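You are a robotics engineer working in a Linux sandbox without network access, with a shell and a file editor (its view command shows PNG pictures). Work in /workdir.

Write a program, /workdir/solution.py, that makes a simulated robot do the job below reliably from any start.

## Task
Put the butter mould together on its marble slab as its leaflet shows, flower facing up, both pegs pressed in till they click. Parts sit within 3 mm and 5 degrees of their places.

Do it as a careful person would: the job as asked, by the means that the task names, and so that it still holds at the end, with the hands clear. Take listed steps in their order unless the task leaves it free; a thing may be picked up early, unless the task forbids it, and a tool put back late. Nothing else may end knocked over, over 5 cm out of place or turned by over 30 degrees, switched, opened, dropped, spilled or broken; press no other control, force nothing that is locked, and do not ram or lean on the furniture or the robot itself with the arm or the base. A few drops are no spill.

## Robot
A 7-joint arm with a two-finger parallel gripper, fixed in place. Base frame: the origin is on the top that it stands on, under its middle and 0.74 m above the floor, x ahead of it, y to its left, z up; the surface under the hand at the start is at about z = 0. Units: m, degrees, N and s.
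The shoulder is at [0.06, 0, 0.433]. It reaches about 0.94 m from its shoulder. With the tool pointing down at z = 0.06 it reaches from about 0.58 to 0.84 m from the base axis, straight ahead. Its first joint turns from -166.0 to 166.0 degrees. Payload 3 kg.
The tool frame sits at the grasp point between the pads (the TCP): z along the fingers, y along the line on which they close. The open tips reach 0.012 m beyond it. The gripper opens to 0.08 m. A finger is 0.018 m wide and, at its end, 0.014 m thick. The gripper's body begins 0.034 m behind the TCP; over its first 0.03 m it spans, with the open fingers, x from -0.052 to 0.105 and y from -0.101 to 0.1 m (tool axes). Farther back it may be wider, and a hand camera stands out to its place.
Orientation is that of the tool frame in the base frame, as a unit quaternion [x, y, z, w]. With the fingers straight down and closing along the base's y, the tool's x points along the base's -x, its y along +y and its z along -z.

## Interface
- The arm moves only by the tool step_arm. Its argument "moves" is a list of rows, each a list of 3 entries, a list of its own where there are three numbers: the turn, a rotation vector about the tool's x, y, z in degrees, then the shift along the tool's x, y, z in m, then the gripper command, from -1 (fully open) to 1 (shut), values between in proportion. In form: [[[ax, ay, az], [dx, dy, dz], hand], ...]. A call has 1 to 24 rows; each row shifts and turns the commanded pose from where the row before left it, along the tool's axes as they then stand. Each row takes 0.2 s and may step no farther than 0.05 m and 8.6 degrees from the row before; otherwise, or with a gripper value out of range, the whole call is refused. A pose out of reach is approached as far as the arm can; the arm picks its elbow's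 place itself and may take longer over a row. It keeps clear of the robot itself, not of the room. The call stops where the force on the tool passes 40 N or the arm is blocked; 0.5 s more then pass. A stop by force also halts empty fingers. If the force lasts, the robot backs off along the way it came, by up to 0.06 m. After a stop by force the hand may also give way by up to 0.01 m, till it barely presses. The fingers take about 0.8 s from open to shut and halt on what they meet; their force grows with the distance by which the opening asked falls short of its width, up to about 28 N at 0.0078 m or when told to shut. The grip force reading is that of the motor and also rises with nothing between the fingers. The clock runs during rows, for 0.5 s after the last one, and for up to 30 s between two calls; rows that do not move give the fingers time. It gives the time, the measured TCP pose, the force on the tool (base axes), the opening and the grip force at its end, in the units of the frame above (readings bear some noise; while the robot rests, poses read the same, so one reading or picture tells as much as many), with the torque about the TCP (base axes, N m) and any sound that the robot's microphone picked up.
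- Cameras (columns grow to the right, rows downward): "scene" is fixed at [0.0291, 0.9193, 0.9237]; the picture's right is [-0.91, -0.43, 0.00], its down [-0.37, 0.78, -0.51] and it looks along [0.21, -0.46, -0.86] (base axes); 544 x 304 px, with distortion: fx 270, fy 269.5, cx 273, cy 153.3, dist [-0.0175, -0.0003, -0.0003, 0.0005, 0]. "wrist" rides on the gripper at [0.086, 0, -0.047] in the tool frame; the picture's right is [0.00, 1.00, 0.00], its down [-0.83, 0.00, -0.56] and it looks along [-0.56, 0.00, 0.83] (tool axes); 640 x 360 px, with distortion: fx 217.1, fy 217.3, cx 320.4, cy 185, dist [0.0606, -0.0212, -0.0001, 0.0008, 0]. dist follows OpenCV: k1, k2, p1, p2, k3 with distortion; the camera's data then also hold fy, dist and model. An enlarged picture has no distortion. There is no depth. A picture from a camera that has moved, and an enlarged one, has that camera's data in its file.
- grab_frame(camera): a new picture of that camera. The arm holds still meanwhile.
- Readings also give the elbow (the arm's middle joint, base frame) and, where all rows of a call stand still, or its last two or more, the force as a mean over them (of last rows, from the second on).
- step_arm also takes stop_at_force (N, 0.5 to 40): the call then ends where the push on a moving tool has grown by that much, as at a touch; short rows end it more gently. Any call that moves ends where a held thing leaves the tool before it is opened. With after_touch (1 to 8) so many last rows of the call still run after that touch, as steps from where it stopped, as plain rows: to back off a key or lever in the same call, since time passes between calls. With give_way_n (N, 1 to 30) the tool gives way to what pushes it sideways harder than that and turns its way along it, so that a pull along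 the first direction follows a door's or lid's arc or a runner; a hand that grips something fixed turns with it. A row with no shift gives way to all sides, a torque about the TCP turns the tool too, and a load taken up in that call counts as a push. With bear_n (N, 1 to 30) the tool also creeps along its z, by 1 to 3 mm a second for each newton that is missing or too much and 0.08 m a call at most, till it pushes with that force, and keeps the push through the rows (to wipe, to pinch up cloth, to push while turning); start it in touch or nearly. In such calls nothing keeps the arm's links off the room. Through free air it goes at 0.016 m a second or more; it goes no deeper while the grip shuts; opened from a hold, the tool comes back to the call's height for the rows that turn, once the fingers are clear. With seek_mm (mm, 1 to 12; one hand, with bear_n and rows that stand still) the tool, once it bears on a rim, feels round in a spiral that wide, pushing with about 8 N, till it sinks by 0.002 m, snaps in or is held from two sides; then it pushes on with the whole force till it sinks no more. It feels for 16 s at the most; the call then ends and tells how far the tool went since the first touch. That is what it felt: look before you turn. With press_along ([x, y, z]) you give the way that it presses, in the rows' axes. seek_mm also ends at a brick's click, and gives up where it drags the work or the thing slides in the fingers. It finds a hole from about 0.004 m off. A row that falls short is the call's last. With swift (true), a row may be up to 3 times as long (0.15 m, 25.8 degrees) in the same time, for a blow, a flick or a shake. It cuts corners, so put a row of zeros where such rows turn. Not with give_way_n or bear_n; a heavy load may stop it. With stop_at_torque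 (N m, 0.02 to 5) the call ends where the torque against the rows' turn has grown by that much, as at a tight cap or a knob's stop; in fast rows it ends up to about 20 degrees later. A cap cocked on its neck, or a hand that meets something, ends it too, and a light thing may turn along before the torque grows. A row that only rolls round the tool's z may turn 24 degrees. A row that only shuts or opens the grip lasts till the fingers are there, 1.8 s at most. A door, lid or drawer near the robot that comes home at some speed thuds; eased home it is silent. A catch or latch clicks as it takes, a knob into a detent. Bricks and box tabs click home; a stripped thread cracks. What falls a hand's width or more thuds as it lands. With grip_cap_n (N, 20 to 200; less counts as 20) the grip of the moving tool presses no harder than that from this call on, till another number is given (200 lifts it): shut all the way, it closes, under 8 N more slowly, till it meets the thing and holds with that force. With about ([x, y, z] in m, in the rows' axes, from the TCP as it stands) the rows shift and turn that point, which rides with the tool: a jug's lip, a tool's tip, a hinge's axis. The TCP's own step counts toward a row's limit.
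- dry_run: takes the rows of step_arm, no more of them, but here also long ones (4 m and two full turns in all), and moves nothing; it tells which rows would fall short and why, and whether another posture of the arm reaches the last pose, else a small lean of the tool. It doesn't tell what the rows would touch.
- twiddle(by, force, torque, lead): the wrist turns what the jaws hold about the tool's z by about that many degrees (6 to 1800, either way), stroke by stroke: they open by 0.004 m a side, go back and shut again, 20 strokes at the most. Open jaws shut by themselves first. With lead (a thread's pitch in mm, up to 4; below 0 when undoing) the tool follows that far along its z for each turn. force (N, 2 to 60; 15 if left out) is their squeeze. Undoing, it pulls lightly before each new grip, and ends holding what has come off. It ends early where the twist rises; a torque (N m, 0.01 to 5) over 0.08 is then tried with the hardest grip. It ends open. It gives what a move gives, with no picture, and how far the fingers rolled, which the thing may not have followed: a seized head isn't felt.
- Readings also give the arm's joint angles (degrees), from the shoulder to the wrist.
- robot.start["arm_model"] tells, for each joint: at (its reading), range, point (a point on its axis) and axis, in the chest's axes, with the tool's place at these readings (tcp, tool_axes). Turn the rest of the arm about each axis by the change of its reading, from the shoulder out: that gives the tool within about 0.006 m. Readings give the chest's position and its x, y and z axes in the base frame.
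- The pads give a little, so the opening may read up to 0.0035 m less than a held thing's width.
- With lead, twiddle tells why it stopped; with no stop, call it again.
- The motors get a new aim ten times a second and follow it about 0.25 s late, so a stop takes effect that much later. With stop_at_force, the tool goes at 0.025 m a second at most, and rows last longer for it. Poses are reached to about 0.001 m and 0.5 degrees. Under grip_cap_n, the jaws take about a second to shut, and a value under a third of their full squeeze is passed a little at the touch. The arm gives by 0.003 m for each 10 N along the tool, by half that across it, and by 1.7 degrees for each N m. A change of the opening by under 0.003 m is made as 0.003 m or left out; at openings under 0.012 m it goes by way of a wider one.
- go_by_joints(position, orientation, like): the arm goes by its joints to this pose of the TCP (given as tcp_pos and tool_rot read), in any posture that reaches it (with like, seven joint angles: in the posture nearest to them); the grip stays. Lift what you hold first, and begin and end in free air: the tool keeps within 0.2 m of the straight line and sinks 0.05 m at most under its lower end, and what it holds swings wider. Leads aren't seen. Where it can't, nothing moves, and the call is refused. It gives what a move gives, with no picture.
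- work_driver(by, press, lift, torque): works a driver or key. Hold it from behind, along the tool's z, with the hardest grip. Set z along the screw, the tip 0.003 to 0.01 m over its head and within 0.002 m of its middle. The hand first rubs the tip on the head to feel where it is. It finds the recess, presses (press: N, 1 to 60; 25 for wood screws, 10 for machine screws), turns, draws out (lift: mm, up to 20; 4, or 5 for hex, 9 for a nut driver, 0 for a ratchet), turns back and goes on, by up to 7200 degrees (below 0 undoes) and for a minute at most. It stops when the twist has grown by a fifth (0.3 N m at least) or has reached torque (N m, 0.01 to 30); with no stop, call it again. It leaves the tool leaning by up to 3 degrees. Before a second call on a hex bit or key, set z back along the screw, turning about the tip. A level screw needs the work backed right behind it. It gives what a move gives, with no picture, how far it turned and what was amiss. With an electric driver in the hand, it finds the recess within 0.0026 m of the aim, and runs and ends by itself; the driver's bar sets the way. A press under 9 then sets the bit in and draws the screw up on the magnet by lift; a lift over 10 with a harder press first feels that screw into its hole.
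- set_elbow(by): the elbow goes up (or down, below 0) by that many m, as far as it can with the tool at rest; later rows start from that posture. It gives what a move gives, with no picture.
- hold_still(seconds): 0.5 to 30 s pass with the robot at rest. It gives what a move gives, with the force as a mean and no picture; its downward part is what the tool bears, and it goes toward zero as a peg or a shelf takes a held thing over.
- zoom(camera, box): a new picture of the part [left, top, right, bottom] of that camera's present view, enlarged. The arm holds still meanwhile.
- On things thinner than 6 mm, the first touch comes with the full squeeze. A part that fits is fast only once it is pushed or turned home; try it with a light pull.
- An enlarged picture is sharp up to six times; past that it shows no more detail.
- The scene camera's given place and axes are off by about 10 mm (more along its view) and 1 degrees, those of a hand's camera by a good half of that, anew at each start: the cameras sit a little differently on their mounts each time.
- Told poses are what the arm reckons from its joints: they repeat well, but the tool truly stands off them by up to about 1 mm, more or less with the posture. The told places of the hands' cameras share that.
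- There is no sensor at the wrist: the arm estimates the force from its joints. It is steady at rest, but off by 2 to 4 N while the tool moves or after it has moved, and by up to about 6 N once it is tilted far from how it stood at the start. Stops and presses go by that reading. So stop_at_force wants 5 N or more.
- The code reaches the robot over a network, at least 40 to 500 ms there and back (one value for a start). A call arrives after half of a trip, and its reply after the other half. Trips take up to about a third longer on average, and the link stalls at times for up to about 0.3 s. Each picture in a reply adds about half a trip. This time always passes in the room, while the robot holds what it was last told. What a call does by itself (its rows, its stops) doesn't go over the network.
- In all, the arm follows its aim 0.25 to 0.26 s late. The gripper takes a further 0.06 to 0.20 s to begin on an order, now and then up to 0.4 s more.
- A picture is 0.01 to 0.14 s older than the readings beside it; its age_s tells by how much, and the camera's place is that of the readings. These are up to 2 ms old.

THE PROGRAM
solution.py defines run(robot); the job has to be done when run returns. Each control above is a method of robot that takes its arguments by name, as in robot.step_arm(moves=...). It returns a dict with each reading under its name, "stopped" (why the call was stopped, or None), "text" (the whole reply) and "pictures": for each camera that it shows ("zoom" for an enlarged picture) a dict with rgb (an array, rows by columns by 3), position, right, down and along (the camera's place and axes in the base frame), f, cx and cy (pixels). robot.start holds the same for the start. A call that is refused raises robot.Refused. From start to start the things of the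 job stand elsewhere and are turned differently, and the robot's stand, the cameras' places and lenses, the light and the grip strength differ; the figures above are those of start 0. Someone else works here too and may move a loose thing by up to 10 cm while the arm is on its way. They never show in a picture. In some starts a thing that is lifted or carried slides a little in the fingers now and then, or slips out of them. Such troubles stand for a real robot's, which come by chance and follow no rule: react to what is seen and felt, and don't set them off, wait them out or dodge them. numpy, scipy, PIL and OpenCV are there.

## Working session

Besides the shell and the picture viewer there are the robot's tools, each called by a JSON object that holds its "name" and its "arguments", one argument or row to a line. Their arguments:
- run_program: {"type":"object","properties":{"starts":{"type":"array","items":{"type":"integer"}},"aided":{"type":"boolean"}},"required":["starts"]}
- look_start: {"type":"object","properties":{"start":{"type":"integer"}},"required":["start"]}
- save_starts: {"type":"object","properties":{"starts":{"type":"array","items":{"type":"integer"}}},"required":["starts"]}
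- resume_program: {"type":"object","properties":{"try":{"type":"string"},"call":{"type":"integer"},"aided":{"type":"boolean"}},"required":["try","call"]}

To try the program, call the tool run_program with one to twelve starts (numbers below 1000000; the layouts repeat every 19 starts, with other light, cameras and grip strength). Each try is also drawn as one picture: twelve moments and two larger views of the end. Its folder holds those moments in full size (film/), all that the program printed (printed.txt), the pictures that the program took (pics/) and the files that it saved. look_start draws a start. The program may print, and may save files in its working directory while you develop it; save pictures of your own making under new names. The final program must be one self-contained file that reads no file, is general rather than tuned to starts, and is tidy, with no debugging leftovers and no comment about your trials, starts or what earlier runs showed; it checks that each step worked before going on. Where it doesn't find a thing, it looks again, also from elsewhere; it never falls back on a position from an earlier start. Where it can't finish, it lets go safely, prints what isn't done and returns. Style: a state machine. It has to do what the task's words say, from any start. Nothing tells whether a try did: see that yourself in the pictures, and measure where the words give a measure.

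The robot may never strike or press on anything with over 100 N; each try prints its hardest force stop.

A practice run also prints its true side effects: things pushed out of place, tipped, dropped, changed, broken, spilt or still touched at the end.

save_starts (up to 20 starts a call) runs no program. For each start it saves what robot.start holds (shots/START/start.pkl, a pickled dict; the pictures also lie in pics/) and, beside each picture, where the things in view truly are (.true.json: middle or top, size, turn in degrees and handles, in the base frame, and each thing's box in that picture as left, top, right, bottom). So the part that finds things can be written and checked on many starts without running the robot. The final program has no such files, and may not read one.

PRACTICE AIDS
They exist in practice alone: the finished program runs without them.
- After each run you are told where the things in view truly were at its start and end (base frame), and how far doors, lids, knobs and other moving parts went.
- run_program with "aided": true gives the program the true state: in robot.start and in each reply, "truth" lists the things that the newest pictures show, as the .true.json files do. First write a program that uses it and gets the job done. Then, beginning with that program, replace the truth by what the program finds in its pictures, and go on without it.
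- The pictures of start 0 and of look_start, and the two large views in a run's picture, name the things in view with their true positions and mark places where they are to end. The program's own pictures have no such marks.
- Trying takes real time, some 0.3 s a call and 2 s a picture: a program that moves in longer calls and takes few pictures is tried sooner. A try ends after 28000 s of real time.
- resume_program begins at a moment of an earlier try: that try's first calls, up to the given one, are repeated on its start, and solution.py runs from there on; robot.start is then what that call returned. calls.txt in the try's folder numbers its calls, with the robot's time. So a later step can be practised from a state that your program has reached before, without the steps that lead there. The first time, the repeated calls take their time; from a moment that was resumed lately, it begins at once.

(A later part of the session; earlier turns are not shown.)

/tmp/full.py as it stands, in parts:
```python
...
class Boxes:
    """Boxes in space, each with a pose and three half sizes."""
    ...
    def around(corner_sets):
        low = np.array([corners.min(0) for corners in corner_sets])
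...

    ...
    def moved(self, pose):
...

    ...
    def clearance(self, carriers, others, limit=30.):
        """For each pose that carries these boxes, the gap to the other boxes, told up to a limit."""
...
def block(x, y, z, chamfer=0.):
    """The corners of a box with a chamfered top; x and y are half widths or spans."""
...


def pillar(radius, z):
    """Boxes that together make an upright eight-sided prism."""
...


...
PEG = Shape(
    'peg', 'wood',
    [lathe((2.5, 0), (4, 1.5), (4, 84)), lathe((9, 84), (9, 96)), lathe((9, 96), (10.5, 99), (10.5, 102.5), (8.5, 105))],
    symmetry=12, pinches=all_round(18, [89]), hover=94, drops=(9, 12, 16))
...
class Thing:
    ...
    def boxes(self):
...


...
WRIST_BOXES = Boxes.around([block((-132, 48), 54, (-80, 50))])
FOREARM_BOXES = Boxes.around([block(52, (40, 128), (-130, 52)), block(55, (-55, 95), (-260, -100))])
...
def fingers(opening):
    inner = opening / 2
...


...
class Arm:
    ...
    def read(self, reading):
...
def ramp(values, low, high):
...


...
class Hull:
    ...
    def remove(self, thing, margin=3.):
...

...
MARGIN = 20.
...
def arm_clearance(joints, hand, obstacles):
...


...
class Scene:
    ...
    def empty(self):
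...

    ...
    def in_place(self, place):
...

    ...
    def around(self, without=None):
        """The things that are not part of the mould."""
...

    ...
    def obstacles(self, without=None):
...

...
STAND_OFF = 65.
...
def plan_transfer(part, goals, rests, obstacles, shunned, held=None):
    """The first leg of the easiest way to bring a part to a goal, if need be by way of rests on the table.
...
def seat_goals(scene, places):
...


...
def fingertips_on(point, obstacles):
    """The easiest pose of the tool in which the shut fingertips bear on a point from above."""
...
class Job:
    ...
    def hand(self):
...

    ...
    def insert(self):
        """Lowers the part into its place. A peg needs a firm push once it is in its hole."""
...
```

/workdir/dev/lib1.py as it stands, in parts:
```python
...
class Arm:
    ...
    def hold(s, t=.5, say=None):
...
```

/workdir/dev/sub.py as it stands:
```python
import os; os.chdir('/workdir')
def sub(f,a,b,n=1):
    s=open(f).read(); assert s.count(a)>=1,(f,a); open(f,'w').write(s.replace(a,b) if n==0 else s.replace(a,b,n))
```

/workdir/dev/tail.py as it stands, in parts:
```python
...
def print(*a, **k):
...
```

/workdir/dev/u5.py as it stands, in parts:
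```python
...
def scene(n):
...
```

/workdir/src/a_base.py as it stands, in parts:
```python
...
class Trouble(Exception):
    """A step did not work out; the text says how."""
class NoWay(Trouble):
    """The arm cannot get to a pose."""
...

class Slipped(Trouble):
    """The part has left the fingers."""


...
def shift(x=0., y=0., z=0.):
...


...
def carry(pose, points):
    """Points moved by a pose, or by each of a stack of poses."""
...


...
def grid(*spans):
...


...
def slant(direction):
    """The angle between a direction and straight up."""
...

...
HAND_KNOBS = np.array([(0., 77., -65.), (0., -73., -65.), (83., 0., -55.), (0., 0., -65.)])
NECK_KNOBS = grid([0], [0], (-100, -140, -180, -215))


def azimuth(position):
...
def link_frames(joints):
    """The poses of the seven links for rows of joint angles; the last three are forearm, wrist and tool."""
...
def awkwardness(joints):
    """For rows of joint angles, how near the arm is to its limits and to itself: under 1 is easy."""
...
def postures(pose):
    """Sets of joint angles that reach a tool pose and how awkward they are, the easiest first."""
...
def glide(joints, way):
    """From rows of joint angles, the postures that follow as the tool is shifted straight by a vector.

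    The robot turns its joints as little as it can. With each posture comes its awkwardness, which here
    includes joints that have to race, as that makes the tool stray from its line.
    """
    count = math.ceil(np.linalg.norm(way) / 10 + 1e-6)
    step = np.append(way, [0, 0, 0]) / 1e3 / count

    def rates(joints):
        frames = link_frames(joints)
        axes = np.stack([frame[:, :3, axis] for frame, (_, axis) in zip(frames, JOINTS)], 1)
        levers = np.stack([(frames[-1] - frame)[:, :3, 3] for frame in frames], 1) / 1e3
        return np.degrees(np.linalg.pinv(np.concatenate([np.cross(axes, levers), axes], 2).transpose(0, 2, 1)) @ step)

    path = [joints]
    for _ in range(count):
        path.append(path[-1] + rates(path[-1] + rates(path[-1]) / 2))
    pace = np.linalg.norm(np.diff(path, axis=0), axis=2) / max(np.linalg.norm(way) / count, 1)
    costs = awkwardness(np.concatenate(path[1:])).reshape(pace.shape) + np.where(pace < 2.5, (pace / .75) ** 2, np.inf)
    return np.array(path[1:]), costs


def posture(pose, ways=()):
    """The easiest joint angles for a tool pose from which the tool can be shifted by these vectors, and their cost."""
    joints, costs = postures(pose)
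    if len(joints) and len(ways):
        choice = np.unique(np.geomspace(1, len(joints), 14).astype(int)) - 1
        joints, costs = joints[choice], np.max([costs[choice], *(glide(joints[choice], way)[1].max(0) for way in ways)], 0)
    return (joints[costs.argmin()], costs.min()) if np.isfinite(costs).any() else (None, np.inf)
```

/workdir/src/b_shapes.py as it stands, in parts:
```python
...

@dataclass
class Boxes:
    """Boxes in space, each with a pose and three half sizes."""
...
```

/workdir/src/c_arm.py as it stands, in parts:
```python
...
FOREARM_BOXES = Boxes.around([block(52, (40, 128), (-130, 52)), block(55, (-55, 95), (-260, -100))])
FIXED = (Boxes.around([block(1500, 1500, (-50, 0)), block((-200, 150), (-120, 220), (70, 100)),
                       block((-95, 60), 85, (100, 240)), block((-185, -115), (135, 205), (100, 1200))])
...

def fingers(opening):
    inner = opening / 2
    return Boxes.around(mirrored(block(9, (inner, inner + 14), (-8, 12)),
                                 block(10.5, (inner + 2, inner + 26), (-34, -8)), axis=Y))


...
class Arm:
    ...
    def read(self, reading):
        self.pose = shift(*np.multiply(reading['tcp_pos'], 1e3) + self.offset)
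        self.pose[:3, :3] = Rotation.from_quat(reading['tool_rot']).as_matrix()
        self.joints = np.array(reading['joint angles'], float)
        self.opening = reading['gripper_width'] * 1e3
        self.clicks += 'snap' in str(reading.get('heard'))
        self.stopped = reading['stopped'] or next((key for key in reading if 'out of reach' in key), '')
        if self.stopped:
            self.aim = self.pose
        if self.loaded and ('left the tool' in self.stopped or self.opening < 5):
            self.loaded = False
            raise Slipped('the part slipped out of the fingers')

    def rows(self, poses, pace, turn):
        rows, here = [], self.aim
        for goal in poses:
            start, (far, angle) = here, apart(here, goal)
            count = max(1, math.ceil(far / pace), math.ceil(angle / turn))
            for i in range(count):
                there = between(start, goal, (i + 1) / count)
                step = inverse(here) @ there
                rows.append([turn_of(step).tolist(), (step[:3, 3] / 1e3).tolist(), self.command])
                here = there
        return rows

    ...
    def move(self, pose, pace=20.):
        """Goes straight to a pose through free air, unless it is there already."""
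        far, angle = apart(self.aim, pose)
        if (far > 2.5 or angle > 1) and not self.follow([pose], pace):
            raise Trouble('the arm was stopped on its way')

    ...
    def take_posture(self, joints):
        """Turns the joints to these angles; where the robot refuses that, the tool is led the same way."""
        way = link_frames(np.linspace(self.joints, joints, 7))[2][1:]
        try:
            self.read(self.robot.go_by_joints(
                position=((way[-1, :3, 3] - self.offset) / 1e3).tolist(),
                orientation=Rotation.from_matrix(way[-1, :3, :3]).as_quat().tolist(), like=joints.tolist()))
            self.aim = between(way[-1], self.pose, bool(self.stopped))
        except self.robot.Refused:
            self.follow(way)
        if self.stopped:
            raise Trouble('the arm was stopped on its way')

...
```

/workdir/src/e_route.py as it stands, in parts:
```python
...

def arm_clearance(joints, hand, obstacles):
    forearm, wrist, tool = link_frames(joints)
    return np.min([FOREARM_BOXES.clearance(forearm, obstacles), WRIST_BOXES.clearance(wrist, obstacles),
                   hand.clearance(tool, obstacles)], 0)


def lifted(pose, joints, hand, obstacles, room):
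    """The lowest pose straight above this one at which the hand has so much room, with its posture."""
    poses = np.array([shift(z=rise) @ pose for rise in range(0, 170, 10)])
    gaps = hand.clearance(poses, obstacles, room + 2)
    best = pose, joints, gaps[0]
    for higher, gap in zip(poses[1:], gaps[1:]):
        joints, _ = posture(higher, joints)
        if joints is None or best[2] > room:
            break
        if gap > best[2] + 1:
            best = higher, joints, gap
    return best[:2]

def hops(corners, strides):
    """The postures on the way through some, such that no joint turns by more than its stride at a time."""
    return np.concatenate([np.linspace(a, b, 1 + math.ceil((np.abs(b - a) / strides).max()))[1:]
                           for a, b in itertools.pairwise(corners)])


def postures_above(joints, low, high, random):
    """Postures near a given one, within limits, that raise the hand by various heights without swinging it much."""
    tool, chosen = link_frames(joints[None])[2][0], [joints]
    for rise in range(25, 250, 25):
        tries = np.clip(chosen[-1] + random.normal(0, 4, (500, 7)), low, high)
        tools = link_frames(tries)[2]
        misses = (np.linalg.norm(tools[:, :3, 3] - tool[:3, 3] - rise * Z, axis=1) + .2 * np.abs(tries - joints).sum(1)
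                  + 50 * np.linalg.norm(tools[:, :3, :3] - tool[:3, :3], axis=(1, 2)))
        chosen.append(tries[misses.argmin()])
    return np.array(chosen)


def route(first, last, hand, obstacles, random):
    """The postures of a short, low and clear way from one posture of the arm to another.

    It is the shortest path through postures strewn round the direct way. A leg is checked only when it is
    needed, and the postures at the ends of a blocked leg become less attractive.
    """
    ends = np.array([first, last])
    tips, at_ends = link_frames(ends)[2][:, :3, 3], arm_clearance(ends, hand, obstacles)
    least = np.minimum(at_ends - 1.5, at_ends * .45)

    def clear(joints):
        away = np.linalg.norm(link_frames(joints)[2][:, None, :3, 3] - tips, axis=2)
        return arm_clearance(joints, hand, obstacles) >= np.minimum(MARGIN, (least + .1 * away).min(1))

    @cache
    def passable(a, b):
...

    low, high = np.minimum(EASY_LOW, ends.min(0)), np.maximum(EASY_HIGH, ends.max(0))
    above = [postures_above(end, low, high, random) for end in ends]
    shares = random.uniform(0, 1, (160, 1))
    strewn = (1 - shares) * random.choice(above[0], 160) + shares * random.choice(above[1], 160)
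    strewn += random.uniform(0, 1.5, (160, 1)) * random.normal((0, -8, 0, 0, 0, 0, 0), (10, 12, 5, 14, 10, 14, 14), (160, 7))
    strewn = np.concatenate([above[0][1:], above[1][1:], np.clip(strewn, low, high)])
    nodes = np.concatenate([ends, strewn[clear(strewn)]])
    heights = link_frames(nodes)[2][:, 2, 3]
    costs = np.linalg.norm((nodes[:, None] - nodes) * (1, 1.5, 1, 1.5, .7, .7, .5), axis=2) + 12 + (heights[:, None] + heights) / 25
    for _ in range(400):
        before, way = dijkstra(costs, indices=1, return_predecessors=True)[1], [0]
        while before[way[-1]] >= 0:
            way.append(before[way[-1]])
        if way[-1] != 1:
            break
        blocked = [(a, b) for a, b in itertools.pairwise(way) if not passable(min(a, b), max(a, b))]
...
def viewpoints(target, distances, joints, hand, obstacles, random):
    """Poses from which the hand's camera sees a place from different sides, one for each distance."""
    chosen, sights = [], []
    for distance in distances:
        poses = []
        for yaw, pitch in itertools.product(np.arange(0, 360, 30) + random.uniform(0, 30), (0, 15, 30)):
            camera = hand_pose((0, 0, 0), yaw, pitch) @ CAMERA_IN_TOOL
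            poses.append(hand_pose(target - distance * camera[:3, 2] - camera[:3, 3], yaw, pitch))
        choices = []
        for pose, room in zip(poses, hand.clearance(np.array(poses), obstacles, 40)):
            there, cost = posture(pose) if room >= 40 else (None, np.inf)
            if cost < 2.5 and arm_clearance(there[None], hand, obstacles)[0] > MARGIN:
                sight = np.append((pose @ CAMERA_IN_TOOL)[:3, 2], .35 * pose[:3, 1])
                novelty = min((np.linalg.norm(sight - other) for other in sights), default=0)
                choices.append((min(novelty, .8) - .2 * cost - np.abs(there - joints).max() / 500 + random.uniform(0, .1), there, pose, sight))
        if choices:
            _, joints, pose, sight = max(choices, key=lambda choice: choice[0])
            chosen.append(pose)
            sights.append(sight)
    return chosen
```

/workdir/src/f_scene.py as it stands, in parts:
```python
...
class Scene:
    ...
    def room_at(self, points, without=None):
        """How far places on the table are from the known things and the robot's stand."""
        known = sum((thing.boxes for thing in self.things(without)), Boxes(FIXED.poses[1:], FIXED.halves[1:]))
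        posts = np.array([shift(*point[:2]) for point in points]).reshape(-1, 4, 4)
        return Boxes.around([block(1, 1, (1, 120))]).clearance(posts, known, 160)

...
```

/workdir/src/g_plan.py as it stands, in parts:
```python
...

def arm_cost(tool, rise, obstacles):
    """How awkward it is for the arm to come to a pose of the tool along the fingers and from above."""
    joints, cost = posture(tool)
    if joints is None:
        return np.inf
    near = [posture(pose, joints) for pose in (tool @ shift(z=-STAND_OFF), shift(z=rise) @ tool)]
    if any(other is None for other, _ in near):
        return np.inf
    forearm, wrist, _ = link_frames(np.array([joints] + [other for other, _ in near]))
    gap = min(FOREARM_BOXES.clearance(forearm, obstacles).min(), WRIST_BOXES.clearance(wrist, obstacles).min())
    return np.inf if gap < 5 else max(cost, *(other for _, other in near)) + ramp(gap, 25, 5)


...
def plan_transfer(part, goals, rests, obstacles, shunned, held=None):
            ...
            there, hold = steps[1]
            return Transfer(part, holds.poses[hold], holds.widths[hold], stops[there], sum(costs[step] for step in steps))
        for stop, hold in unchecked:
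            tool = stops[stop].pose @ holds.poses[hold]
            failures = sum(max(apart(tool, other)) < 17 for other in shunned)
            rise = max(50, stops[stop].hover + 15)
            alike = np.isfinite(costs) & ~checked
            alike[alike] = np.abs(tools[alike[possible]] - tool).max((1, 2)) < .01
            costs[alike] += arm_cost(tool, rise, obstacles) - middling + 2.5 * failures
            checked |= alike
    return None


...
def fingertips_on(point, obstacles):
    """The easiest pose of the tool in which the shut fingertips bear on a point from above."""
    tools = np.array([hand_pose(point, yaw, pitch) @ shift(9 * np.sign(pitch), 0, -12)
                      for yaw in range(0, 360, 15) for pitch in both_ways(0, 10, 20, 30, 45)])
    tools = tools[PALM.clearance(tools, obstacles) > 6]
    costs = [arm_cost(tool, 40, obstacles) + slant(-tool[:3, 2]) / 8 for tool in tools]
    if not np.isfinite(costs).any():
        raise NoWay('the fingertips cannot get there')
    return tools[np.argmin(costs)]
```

```bash
cd /workdir; cat > /tmp/e2.py <<'E'
import sys; sys.path.insert(0,'/workdir/dev')
from sub import sub
def cut(f,a,b,new):
    s=open(f).read(); i=s.index(a); j=s.index(b,i) if b else len(s); open(f,'w').write(s[:i]+new+s[j:])
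A,B,C,D,F,E,S,G,H=['src/'+n+'.py' for n in 'a_base b_shapes c_arm d_vision d_vision_find e_route f_scene g_plan h_job'.split()]
sub(A,'count = math.ceil(np.linalg.norm(way) / 10 + 1e-6)','count = max(1, round(np.linalg.norm(way) / GLIDE_STEP))')
sub(A,"NECK_KNOBS = grid([0], [0], (-100, -140, -180, -215))\n","NECK_KNOBS = grid([0], [0], (-100, -140, -180, -215))\nGLIDE_STEP = 15.\n")
cut(A,'def posture(pose, ways=())','\n\n# -----','''def posture(pose, ways=()):
    """The easiest joint angles for a tool pose, those at the ends of some straight ways from it, and their cost."""
    joints, costs = postures(pose)
    if not len(joints):
        return None, np.inf
    choice = np.unique(np.geomspace(1, len(joints), 14).astype(int)) - 1
    glides = [glide(joints[choice], way) for way in ways]
    costs = np.max([costs[choice], *(on_the_way.max(0) for _, on_the_way in glides)], 0)
    return np.array([joints[choice], *(path[-1] for path, _ in glides)])[:, costs.argmin()], costs.min()
''')
sub(A,'''class Slipped(Trouble):
    """The part has left the fingers."""
''','''class Upset(Trouble):
    """Things near the hand may have moved: a part has left the fingers, or the arm has met something."""
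''')
# arm
sub(C,"raise Slipped(","raise Upset(")
cut(C,"        self.stopped = reading['stopped'] or","    def rows",'''        self.stopped = reading['stopped'] or ''
        short = any('out of reach' in key for key in reading)
        if self.stopped or short:
            self.aim = self.pose
        if self.loaded and ('left the tool' in self.stopped or self.opening < 5):
            self.loaded = False
            raise Upset('the part slipped out of the fingers')
        if short and not self.stopped:
            raise NoWay('the arm falls short of a pose')

''')
sub(C,"raise Trouble('the arm was stopped on its way')","raise Upset('the arm was stopped on its way')",0)
sub(C,"link_frames(np.linspace(self.joints, joints, 7))[2][1:]","link_frames(np.linspace(self.joints, joints, 7))[-1][1:]")
cut(C,"FIXED = (","\n\ndef fingers",'''STAND = (Boxes.around([block((-200, 150), (-120, 220), (70, 100)), block((-95, 60), 85, (100, 240)),
                       block((-185, -115), (135, 205), (100, 1200))])
         + pillar(122, (0, 70)) + pillar(72, (100, 200)).moved(shift(60)) + pillar(57, (200, 490)).moved(shift(60)))
FIXED = STAND + Boxes.around([block(1500, 1500, (-50, 0))])
''')
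sub(S,"Boxes(FIXED.poses[1:], FIXED.halves[1:])","STAND")
# routes
cut(E,"def arm_clearance","def hops",'''def arm_clearance(joints, hand, obstacles):
    links = zip((FOREARM_BOXES, WRIST_BOXES, hand), link_frames(joints)[-3:])
    return np.min([boxes.clearance(frames, obstacles) for boxes, frames in links], 0)


def lifted(pose, joints, hand, obstacles, room):
    """The lowest pose straight above this one at which the hand has so much room, with its posture."""
    path, costs = glide(joints[None], 11 * GLIDE_STEP * Z)
    easy = np.isfinite(costs[:, 0]) | np.isinf(awkwardness(joints[None]))
    path = [joints, *path[:easy.cumprod().sum(), 0]]
    rises = GLIDE_STEP * np.arange(len(path))
    poses = np.array([shift(z=rise) @ pose for rise in rises])
    best = (hand.clearance(poses, obstacles, room + 1) - rises / 20).argmax()
    return poses[best], path[best]


''')
sub(E,"link_frames(joints[None])[2][0]","link_frames(joints[None])[-1][0]")
sub(E,"link_frames(tries)[2]","link_frames(tries)[-1]")
sub(E,"link_frames(ends)[2]","link_frames(ends)[-1]")
sub(E,"link_frames(joints)[2]","link_frames(joints)[-1]")
sub(E,"link_frames(nodes)[2]","link_frames(nodes)[-1]")
sub(E,"arm_clearance(there[None], hand, obstacles)[0] > MARGIN","arm_clearance(there, hand, obstacles)[0] > MARGIN")
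# plan
cut(G,"def arm_cost","@dataclass\nclass Goal",'''def ways_off(tool, rise):
    """The two ways by which the hand comes to a part or leaves it: straight up, and back along the fingers."""
    return [rise * Z, -STAND_OFF * tool[:3, 2]]


def arm_cost(tool, ways, obstacles):
    """How awkward it is for the arm to take a pose of the tool and to follow some straight ways from it."""
    joints, cost = posture(tool, ways)
    if np.isinf(cost):
        return cost
    forearm, wrist, _ = link_frames(joints)[-3:]
    gap = min(FOREARM_BOXES.clearance(forearm, obstacles).min(), WRIST_BOXES.clearance(wrist, obstacles).min())
    return np.inf if gap < 5 else cost + ramp(gap, 25, 5)


''')
sub(G,"arm_cost(tool, rise, obstacles) - middling","arm_cost(tool, ways_off(tool, rise), obstacles) - middling")
sub(G,"arm_cost(tool, 40, obstacles)","arm_cost(tool, [40 * Z], obstacles)")
E
python /tmp/e2.py; cd dev; cat > u6.py <<'E'
from u5 import *
for n in map(int,sys.argv[1:]):
    sc=scene(n);print(n)
    while sc.empty:
        shape=sc.empty[0].shape;places=[p for p in sc.empty if p.shape is shape];t0=time.time()
        P=[plan_transfer(t,seat_goals(sc,places),[],sc.obstacles(t),[]) for t in sc.loose if t.shape is shape]
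        P=[p for p in P if p]
        if not P:
            print('  ',shape.name,'NONE %.0fs'%(time.time()-t0));sc.loose.remove([t for t in sc.loose if t.shape is shape][0]);sc.filled.append(places[0]);continue
        p=min(P,key=lambda p:p.cost);sc.loose.remove(p.part);s=''
        for pose,rise in ((p.part.pose,50),(p.goal.pose,max(50,p.goal.hover+15))):
            tool=pose@p.hold;q,c=posture(tool,ways_off(tool,rise));s+=' | %.1f %s d%d'%(c,' '.join('%d'%x for x in q[0]),np.abs(q-q[0]).max())
        if p.cost>3: print('  ',shape.name[:5],'%.1f'%p.cost,'t%.0f'%slant(-tool[:3,2]),p.hold[:3,3].round().astype(int),s,'%.0fs'%(time.time()-t0))
        sc.filled.append(p.goal.place)
        if shape is PEG:
            try:
                tool=fingertips_on(carry(sc.in_place(p.goal.place).pose,PEG.size*Z),sc.obstacles());q,c=posture(tool,[40*Z])
                if c>1.2 or slant(-tool[:3,2])>1: print('      press t%.0f %.1f'%(slant(-tool[:3,2]),c),q[0].round().astype(int))
            except NoWay: print('      press NONE')
E
(python u6.py 15 9 5 > /tmp/o1 2>&1 &  python u6.py 18 13 1 > /tmp/o2 2>&1; wait); cat /tmp/o1 /tmp/o2
```

```text
15
Traceback (most recent call last):
  File "/workdir/dev/u6.py", line 6, in <module>
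    P=[plan_transfer(t,seat_goals(sc,places),[],sc.obstacles(t),[]) for t in sc.loose if t.shape is shape]
       ~~~~~~~~~~~~~^^^^^^^^^^^^^^^^^^^^^^^^^^^^^^^^^^^^^^^^^^^^^^^
  File "/tmp/full.py", line 1425, in plan_transfer
    costs[alike] += arm_cost(tool, rise, obstacles) - middling + 2.5 * failures
                    ~~~~~~~~^^^^^^^^^^^^^^^^^^^^^^^
  File "/tmp/full.py", line 1352, in arm_cost
    near = [posture(pose, joints) for pose in (tool @ shift(z=-STAND_OFF), shift(z=rise) @ tool)]
            ~~~~~~~^^^^^^^^^^^^^^
  File "/tmp/full.py", line 240, in posture
    joints, costs = joints[choice], np.max([costs[choice], *(glide(joints[choice], way)[1].max(0) for way in ways)], 0)
                                           ^^^^^^^^^^^^^^^^^^^^^^^^^^^^^^^^^^^^^^^^^^^^^^^^^^^^^^^^^^^^^^^^^^^^^^^^
  File "/tmp/full.py", line 240, in <genexpr>
    joints, costs = joints[choice], np.max([costs[choice], *(glide(joints[choice], way)[1].max(0) for way in ways)], 0)
                                                             ~~~~~^^^^^^^^^^^^^^^^^^^^^
  File "/tmp/full.py", line 229, in glide
    path.append(path[-1] + rates(path[-1] + rates(path[-1]) / 2))
                                            ~~~~~^^^^^^^^^^
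  File "/tmp/full.py", line 225, in rates
    return np.degrees(np.linalg.pinv(np.concatenate([np.cross(axes, levers), axes], 2).transpose(0, 2, 1)) @ step)
                      ~~~~~~~~~~~~~~~~~~~~~~~~~~~~~~~~~~~~~~~~~~~~~~~~~~~~~~~~~~~~~~~~~~~~~~~~~~~~~~~~~~~~~^~~~~~
ValueError: matmul: Input operand 1 has a mismatch in its core dimension 0, with gufunc signature (n?,k),(k,m?)->(n?,m?) (size 4 is different from 6)
18
Traceback (most recent call last):
  File "/workdir/dev/u6.py", line 6, in <module>
    P=[plan_transfer(t,seat_goals(sc,places),[],sc.obstacles(t),[]) for t in sc.loose if t.shape is shape]
       ~~~~~~~~~~~~~^^^^^^^^^^^^^^^^^^^^^^^^^^^^^^^^^^^^^^^^^^^^^^^
  File "/tmp/full.py", line 1425, in plan_transfer
    costs[alike] += arm_cost(tool, rise, obstacles) - middling + 2.5 * failures
                    ~~~~~~~~^^^^^^^^^^^^^^^^^^^^^^^
  File "/tmp/full.py", line 1352, in arm_cost
    near = [posture(pose, joints) for pose in (tool @ shift(z=-STAND_OFF), shift(z=rise) @ tool)]
            ~~~~~~~^^^^^^^^^^^^^^
  File "/tmp/full.py", line 240, in posture
    joints, costs = joints[choice], np.max([costs[choice], *(glide(joints[choice], way)[1].max(0) for way in ways)], 0)
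                                           ^^^^^^^^^^^^^^^^^^^^^^^^^^^^^^^^^^^^^^^^^^^^^^^^^^^^^^^^^^^^^^^^^^^^^^^^
  File "/tmp/full.py", line 240, in <genexpr>
    joints, costs = joints[choice], np.max([costs[choice], *(glide(joints[choice], way)[1].max(0) for way in ways)], 0)
                                                             ~~~~~^^^^^^^^^^^^^^^^^^^^^
  File "/tmp/full.py", line 229, in glide
    path.append(path[-1] + rates(path[-1] + rates(path[-1]) / 2))
                                            ~~~~~^^^^^^^^^^
  File "/tmp/full.py", line 225, in rates
    return np.degrees(np.linalg.pinv(np.concatenate([np.cross(axes, levers), axes], 2).transpose(0, 2, 1)) @ step)
                      ~~~~~~~~~~~~~~~~~~~~~~~~~~~~~~~~~~~~~~~~~~~~~~~~~~~~~~~~~~~~~~~~~~~~~~~~~~~~~~~~~~~~~^~~~~~
ValueError: matmul: Input operand 1 has a mismatch in its core dimension 0, with gufunc signature (n?,k),(k,m?)->(n?,m?) (size 4 is different from 6)Traceback (most recent call last):
  File "/tmp/e2.py", line 8, in <module>
    cut(A,'def posture(pose, ways=())','\n\n# -----','''def posture(pose, ways=()):
    ~~~^^^^^^^^^^^^^^^^^^^^^^^^^^^^^^^^^^^^^^^^^^^^^^^^^^^^^^^^^^^^^^^^^^^^^^^^^^^^
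        """The easiest joint angles for a tool pose, those at the ends of some straight ways from it, and their cost."""
        ^^^^^^^^^^^^^^^^^^^^^^^^^^^^^^^^^^^^^^^^^^^^^^^^^^^^^^^^^^^^^^^^^^^^^^^^^^^^^^^^^^^^^^^^^^^^^^^^^^^^^^^^^^^^^^^^
    ...<6 lines>...
        return np.array([joints[choice], *(path[-1] for path, _ in glides)])[:, costs.argmin()], costs.min()
        ^^^^^^^^^^^^^^^^^^^^^^^^^^^^^^^^^^^^^^^^^^^^^^^^^^^^^^^^^^^^^^^^^^^^^^^^^^^^^^^^^^^^^^^^^^^^^^^^^^^^
    ''')
    ^^^^
  File "/tmp/e2.py", line 4, in cut
    s=open(f).read(); i=s.index(a); j=s.index(b,i) if b else len(s); open(f,'w').write(s[:i]+new+s[j:])
                                      ~~~~~~~^^^^^
ValueError: substring not found
```

```bash
cd /workdir; ls; wc -l src/*.py; cat /tmp/e2.py
```

```text
bak
data
dev
mk.sh
mont.py
pics
runs
shots
show_true.py
solution.py
src
start0
  241 src/a_base.py
  252 src/b_shapes.py
  108 src/c_arm.py
  290 src/d_vision.py
  120 src/d_vision_find.py
  108 src/e_route.py
  166 src/f_scene.py
  163 src/g_plan.py
  367 src/h_job.py
 1815 total
import sys; sys.path.insert(0,'/workdir/dev')
from sub import sub
def cut(f,a,b,new):
    s=open(f).read(); i=s.index(a); j=s.index(b,i) if b else len(s); open(f,'w').write(s[:i]+new+s[j:])
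A,B,C,D,F,E,S,G,H=['src/'+n+'.py' for n in 'a_base b_shapes c_arm d_vision d_vision_find e_route f_scene g_plan h_job'.split()]
sub(A,'count = math.ceil(np.linalg.norm(way) / 10 + 1e-6)','count = max(1, round(np.linalg.norm(way) / GLIDE_STEP))')
sub(A,"NECK_KNOBS = grid([0], [0], (-100, -140, -180, -215))\n","NECK_KNOBS = grid([0], [0], (-100, -140, -180, -215))\nGLIDE_STEP = 15.\n")
cut(A,'def posture(pose, ways=())','\n\n# -----','''def posture(pose, ways=()):
    """The easiest joint angles for a tool pose, those at the ends of some straight ways from it, and their cost."""
    joints, costs = postures(pose)
    if not len(joints):
        return None, np.inf
    choice = np.unique(np.geomspace(1, len(joints), 14).astype(int)) - 1
    glides = [glide(joints[choice], way) for way in ways]
    costs = np.max([costs[choice], *(on_the_way.max(0) for _, on_the_way in glides)], 0)
    return np.array([joints[choice], *(path[-1] for path, _ in glides)])[:, costs.argmin()], costs.min()
''')
sub(A,'''class Slipped(Trouble):
    """The part has left the fingers."""
''','''class Upset(Trouble):
    """Things near the hand may have moved: a part has left the fingers, or the arm has met something."""
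''')
# arm
sub(C,"raise Slipped(","raise Upset(")
cut(C,"        self.stopped = reading['stopped'] or","    def rows",'''        self.stopped = reading['stopped'] or ''
        short = any('out of reach' in key for key in reading)
        if self.stopped or short:
            self.aim = self.pose
        if self.loaded and ('left the tool' in self.stopped or self.opening < 5):
            self.loaded = False
            raise Upset('the part slipped out of the fingers')
        if short and not self.stopped:
            raise NoWay('the arm falls short of a pose')

''')
sub(C,"raise Trouble('the arm was stopped on its way')","raise Upset('the arm was stopped on its way')",0)
sub(C,"link_frames(np.linspace(self.joints, joints, 7))[2][1:]","link_frames(np.linspace(self.joints, joints, 7))[-1][1:]")
cut(C,"FIXED = (","\n\ndef fingers",'''STAND = (Boxes.around([block((-200, 150), (-120, 220), (70, 100)), block((-95, 60), 85, (100, 240)),
                       block((-185, -115), (135, 205), (100, 1200))])
         + pillar(122, (0, 70)) + pillar(72, (100, 200)).moved(shift(60)) + pillar(57, (200, 490)).moved(shift(60)))
FIXED = STAND + Boxes.around([block(1500, 1500, (-50, 0))])
''')
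sub(S,"Boxes(FIXED.poses[1:], FIXED.halves[1:])","STAND")
# routes
cut(E,"def arm_clearance","def hops",'''def arm_clearance(joints, hand, obstacles):
    links = zip((FOREARM_BOXES, WRIST_BOXES, hand), link_frames(joints)[-3:])
    return np.min([boxes.clearance(frames, obstacles) for boxes, frames in links], 0)


def lifted(pose, joints, hand, obstacles, room):
    """The lowest pose straight above this one at which the hand has so much room, with its posture."""
    path, costs = glide(joints[None], 11 * GLIDE_STEP * Z)
    easy = np.isfinite(costs[:, 0]) | np.isinf(awkwardness(joints[None]))
    path = [joints, *path[:easy.cumprod().sum(), 0]]
    rises = GLIDE_STEP * np.arange(len(path))
    poses = np.array([shift(z=rise) @ pose for rise in rises])
    best = (hand.clearance(poses, obstacles, room + 1) - rises / 20).argmax()
    return poses[best], path[best]


''')
sub(E,"link_frames(joints[None])[2][0]","link_frames(joints[None])[-1][0]")
sub(E,"link_frames(tries)[2]","link_frames(tries)[-1]")
sub(E,"link_frames(ends)[2]","link_frames(ends)[-1]")
sub(E,"link_frames(joints)[2]","link_frames(joints)[-1]")
sub(E,"link_frames(nodes)[2]","link_frames(nodes)[-1]")
sub(E,"arm_clearance(there[None], hand, obstacles)[0] > MARGIN","arm_clearance(there, hand, obstacles)[0] > MARGIN")
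# plan
cut(G,"def arm_cost","@dataclass\nclass Goal",'''def ways_off(tool, rise):
    """The two ways by which the hand comes to a part or leaves it: straight up, and back along the fingers."""
    return [rise * Z, -STAND_OFF * tool[:3, 2]]


def arm_cost(tool, ways, obstacles):
    """How awkward it is for the arm to take a pose of the tool and to follow some straight ways from it."""
    joints, cost = posture(tool, ways)
    if np.isinf(cost):
        return cost
    forearm, wrist, _ = link_frames(joints)[-3:]
    gap = min(FOREARM_BOXES.clearance(forearm, obstacles).min(), WRIST_BOXES.clearance(wrist, obstacles).min())
    return np.inf if gap < 5 else cost + ramp(gap, 25, 5)


''')
sub(G,"arm_cost(tool, rise, obstacles) - middling","arm_cost(tool, ways_off(tool, rise), obstacles) - middling")
sub(G,"arm_cost(tool, 40, obstacles)","arm_cost(tool, [40 * Z], obstacles)")
```

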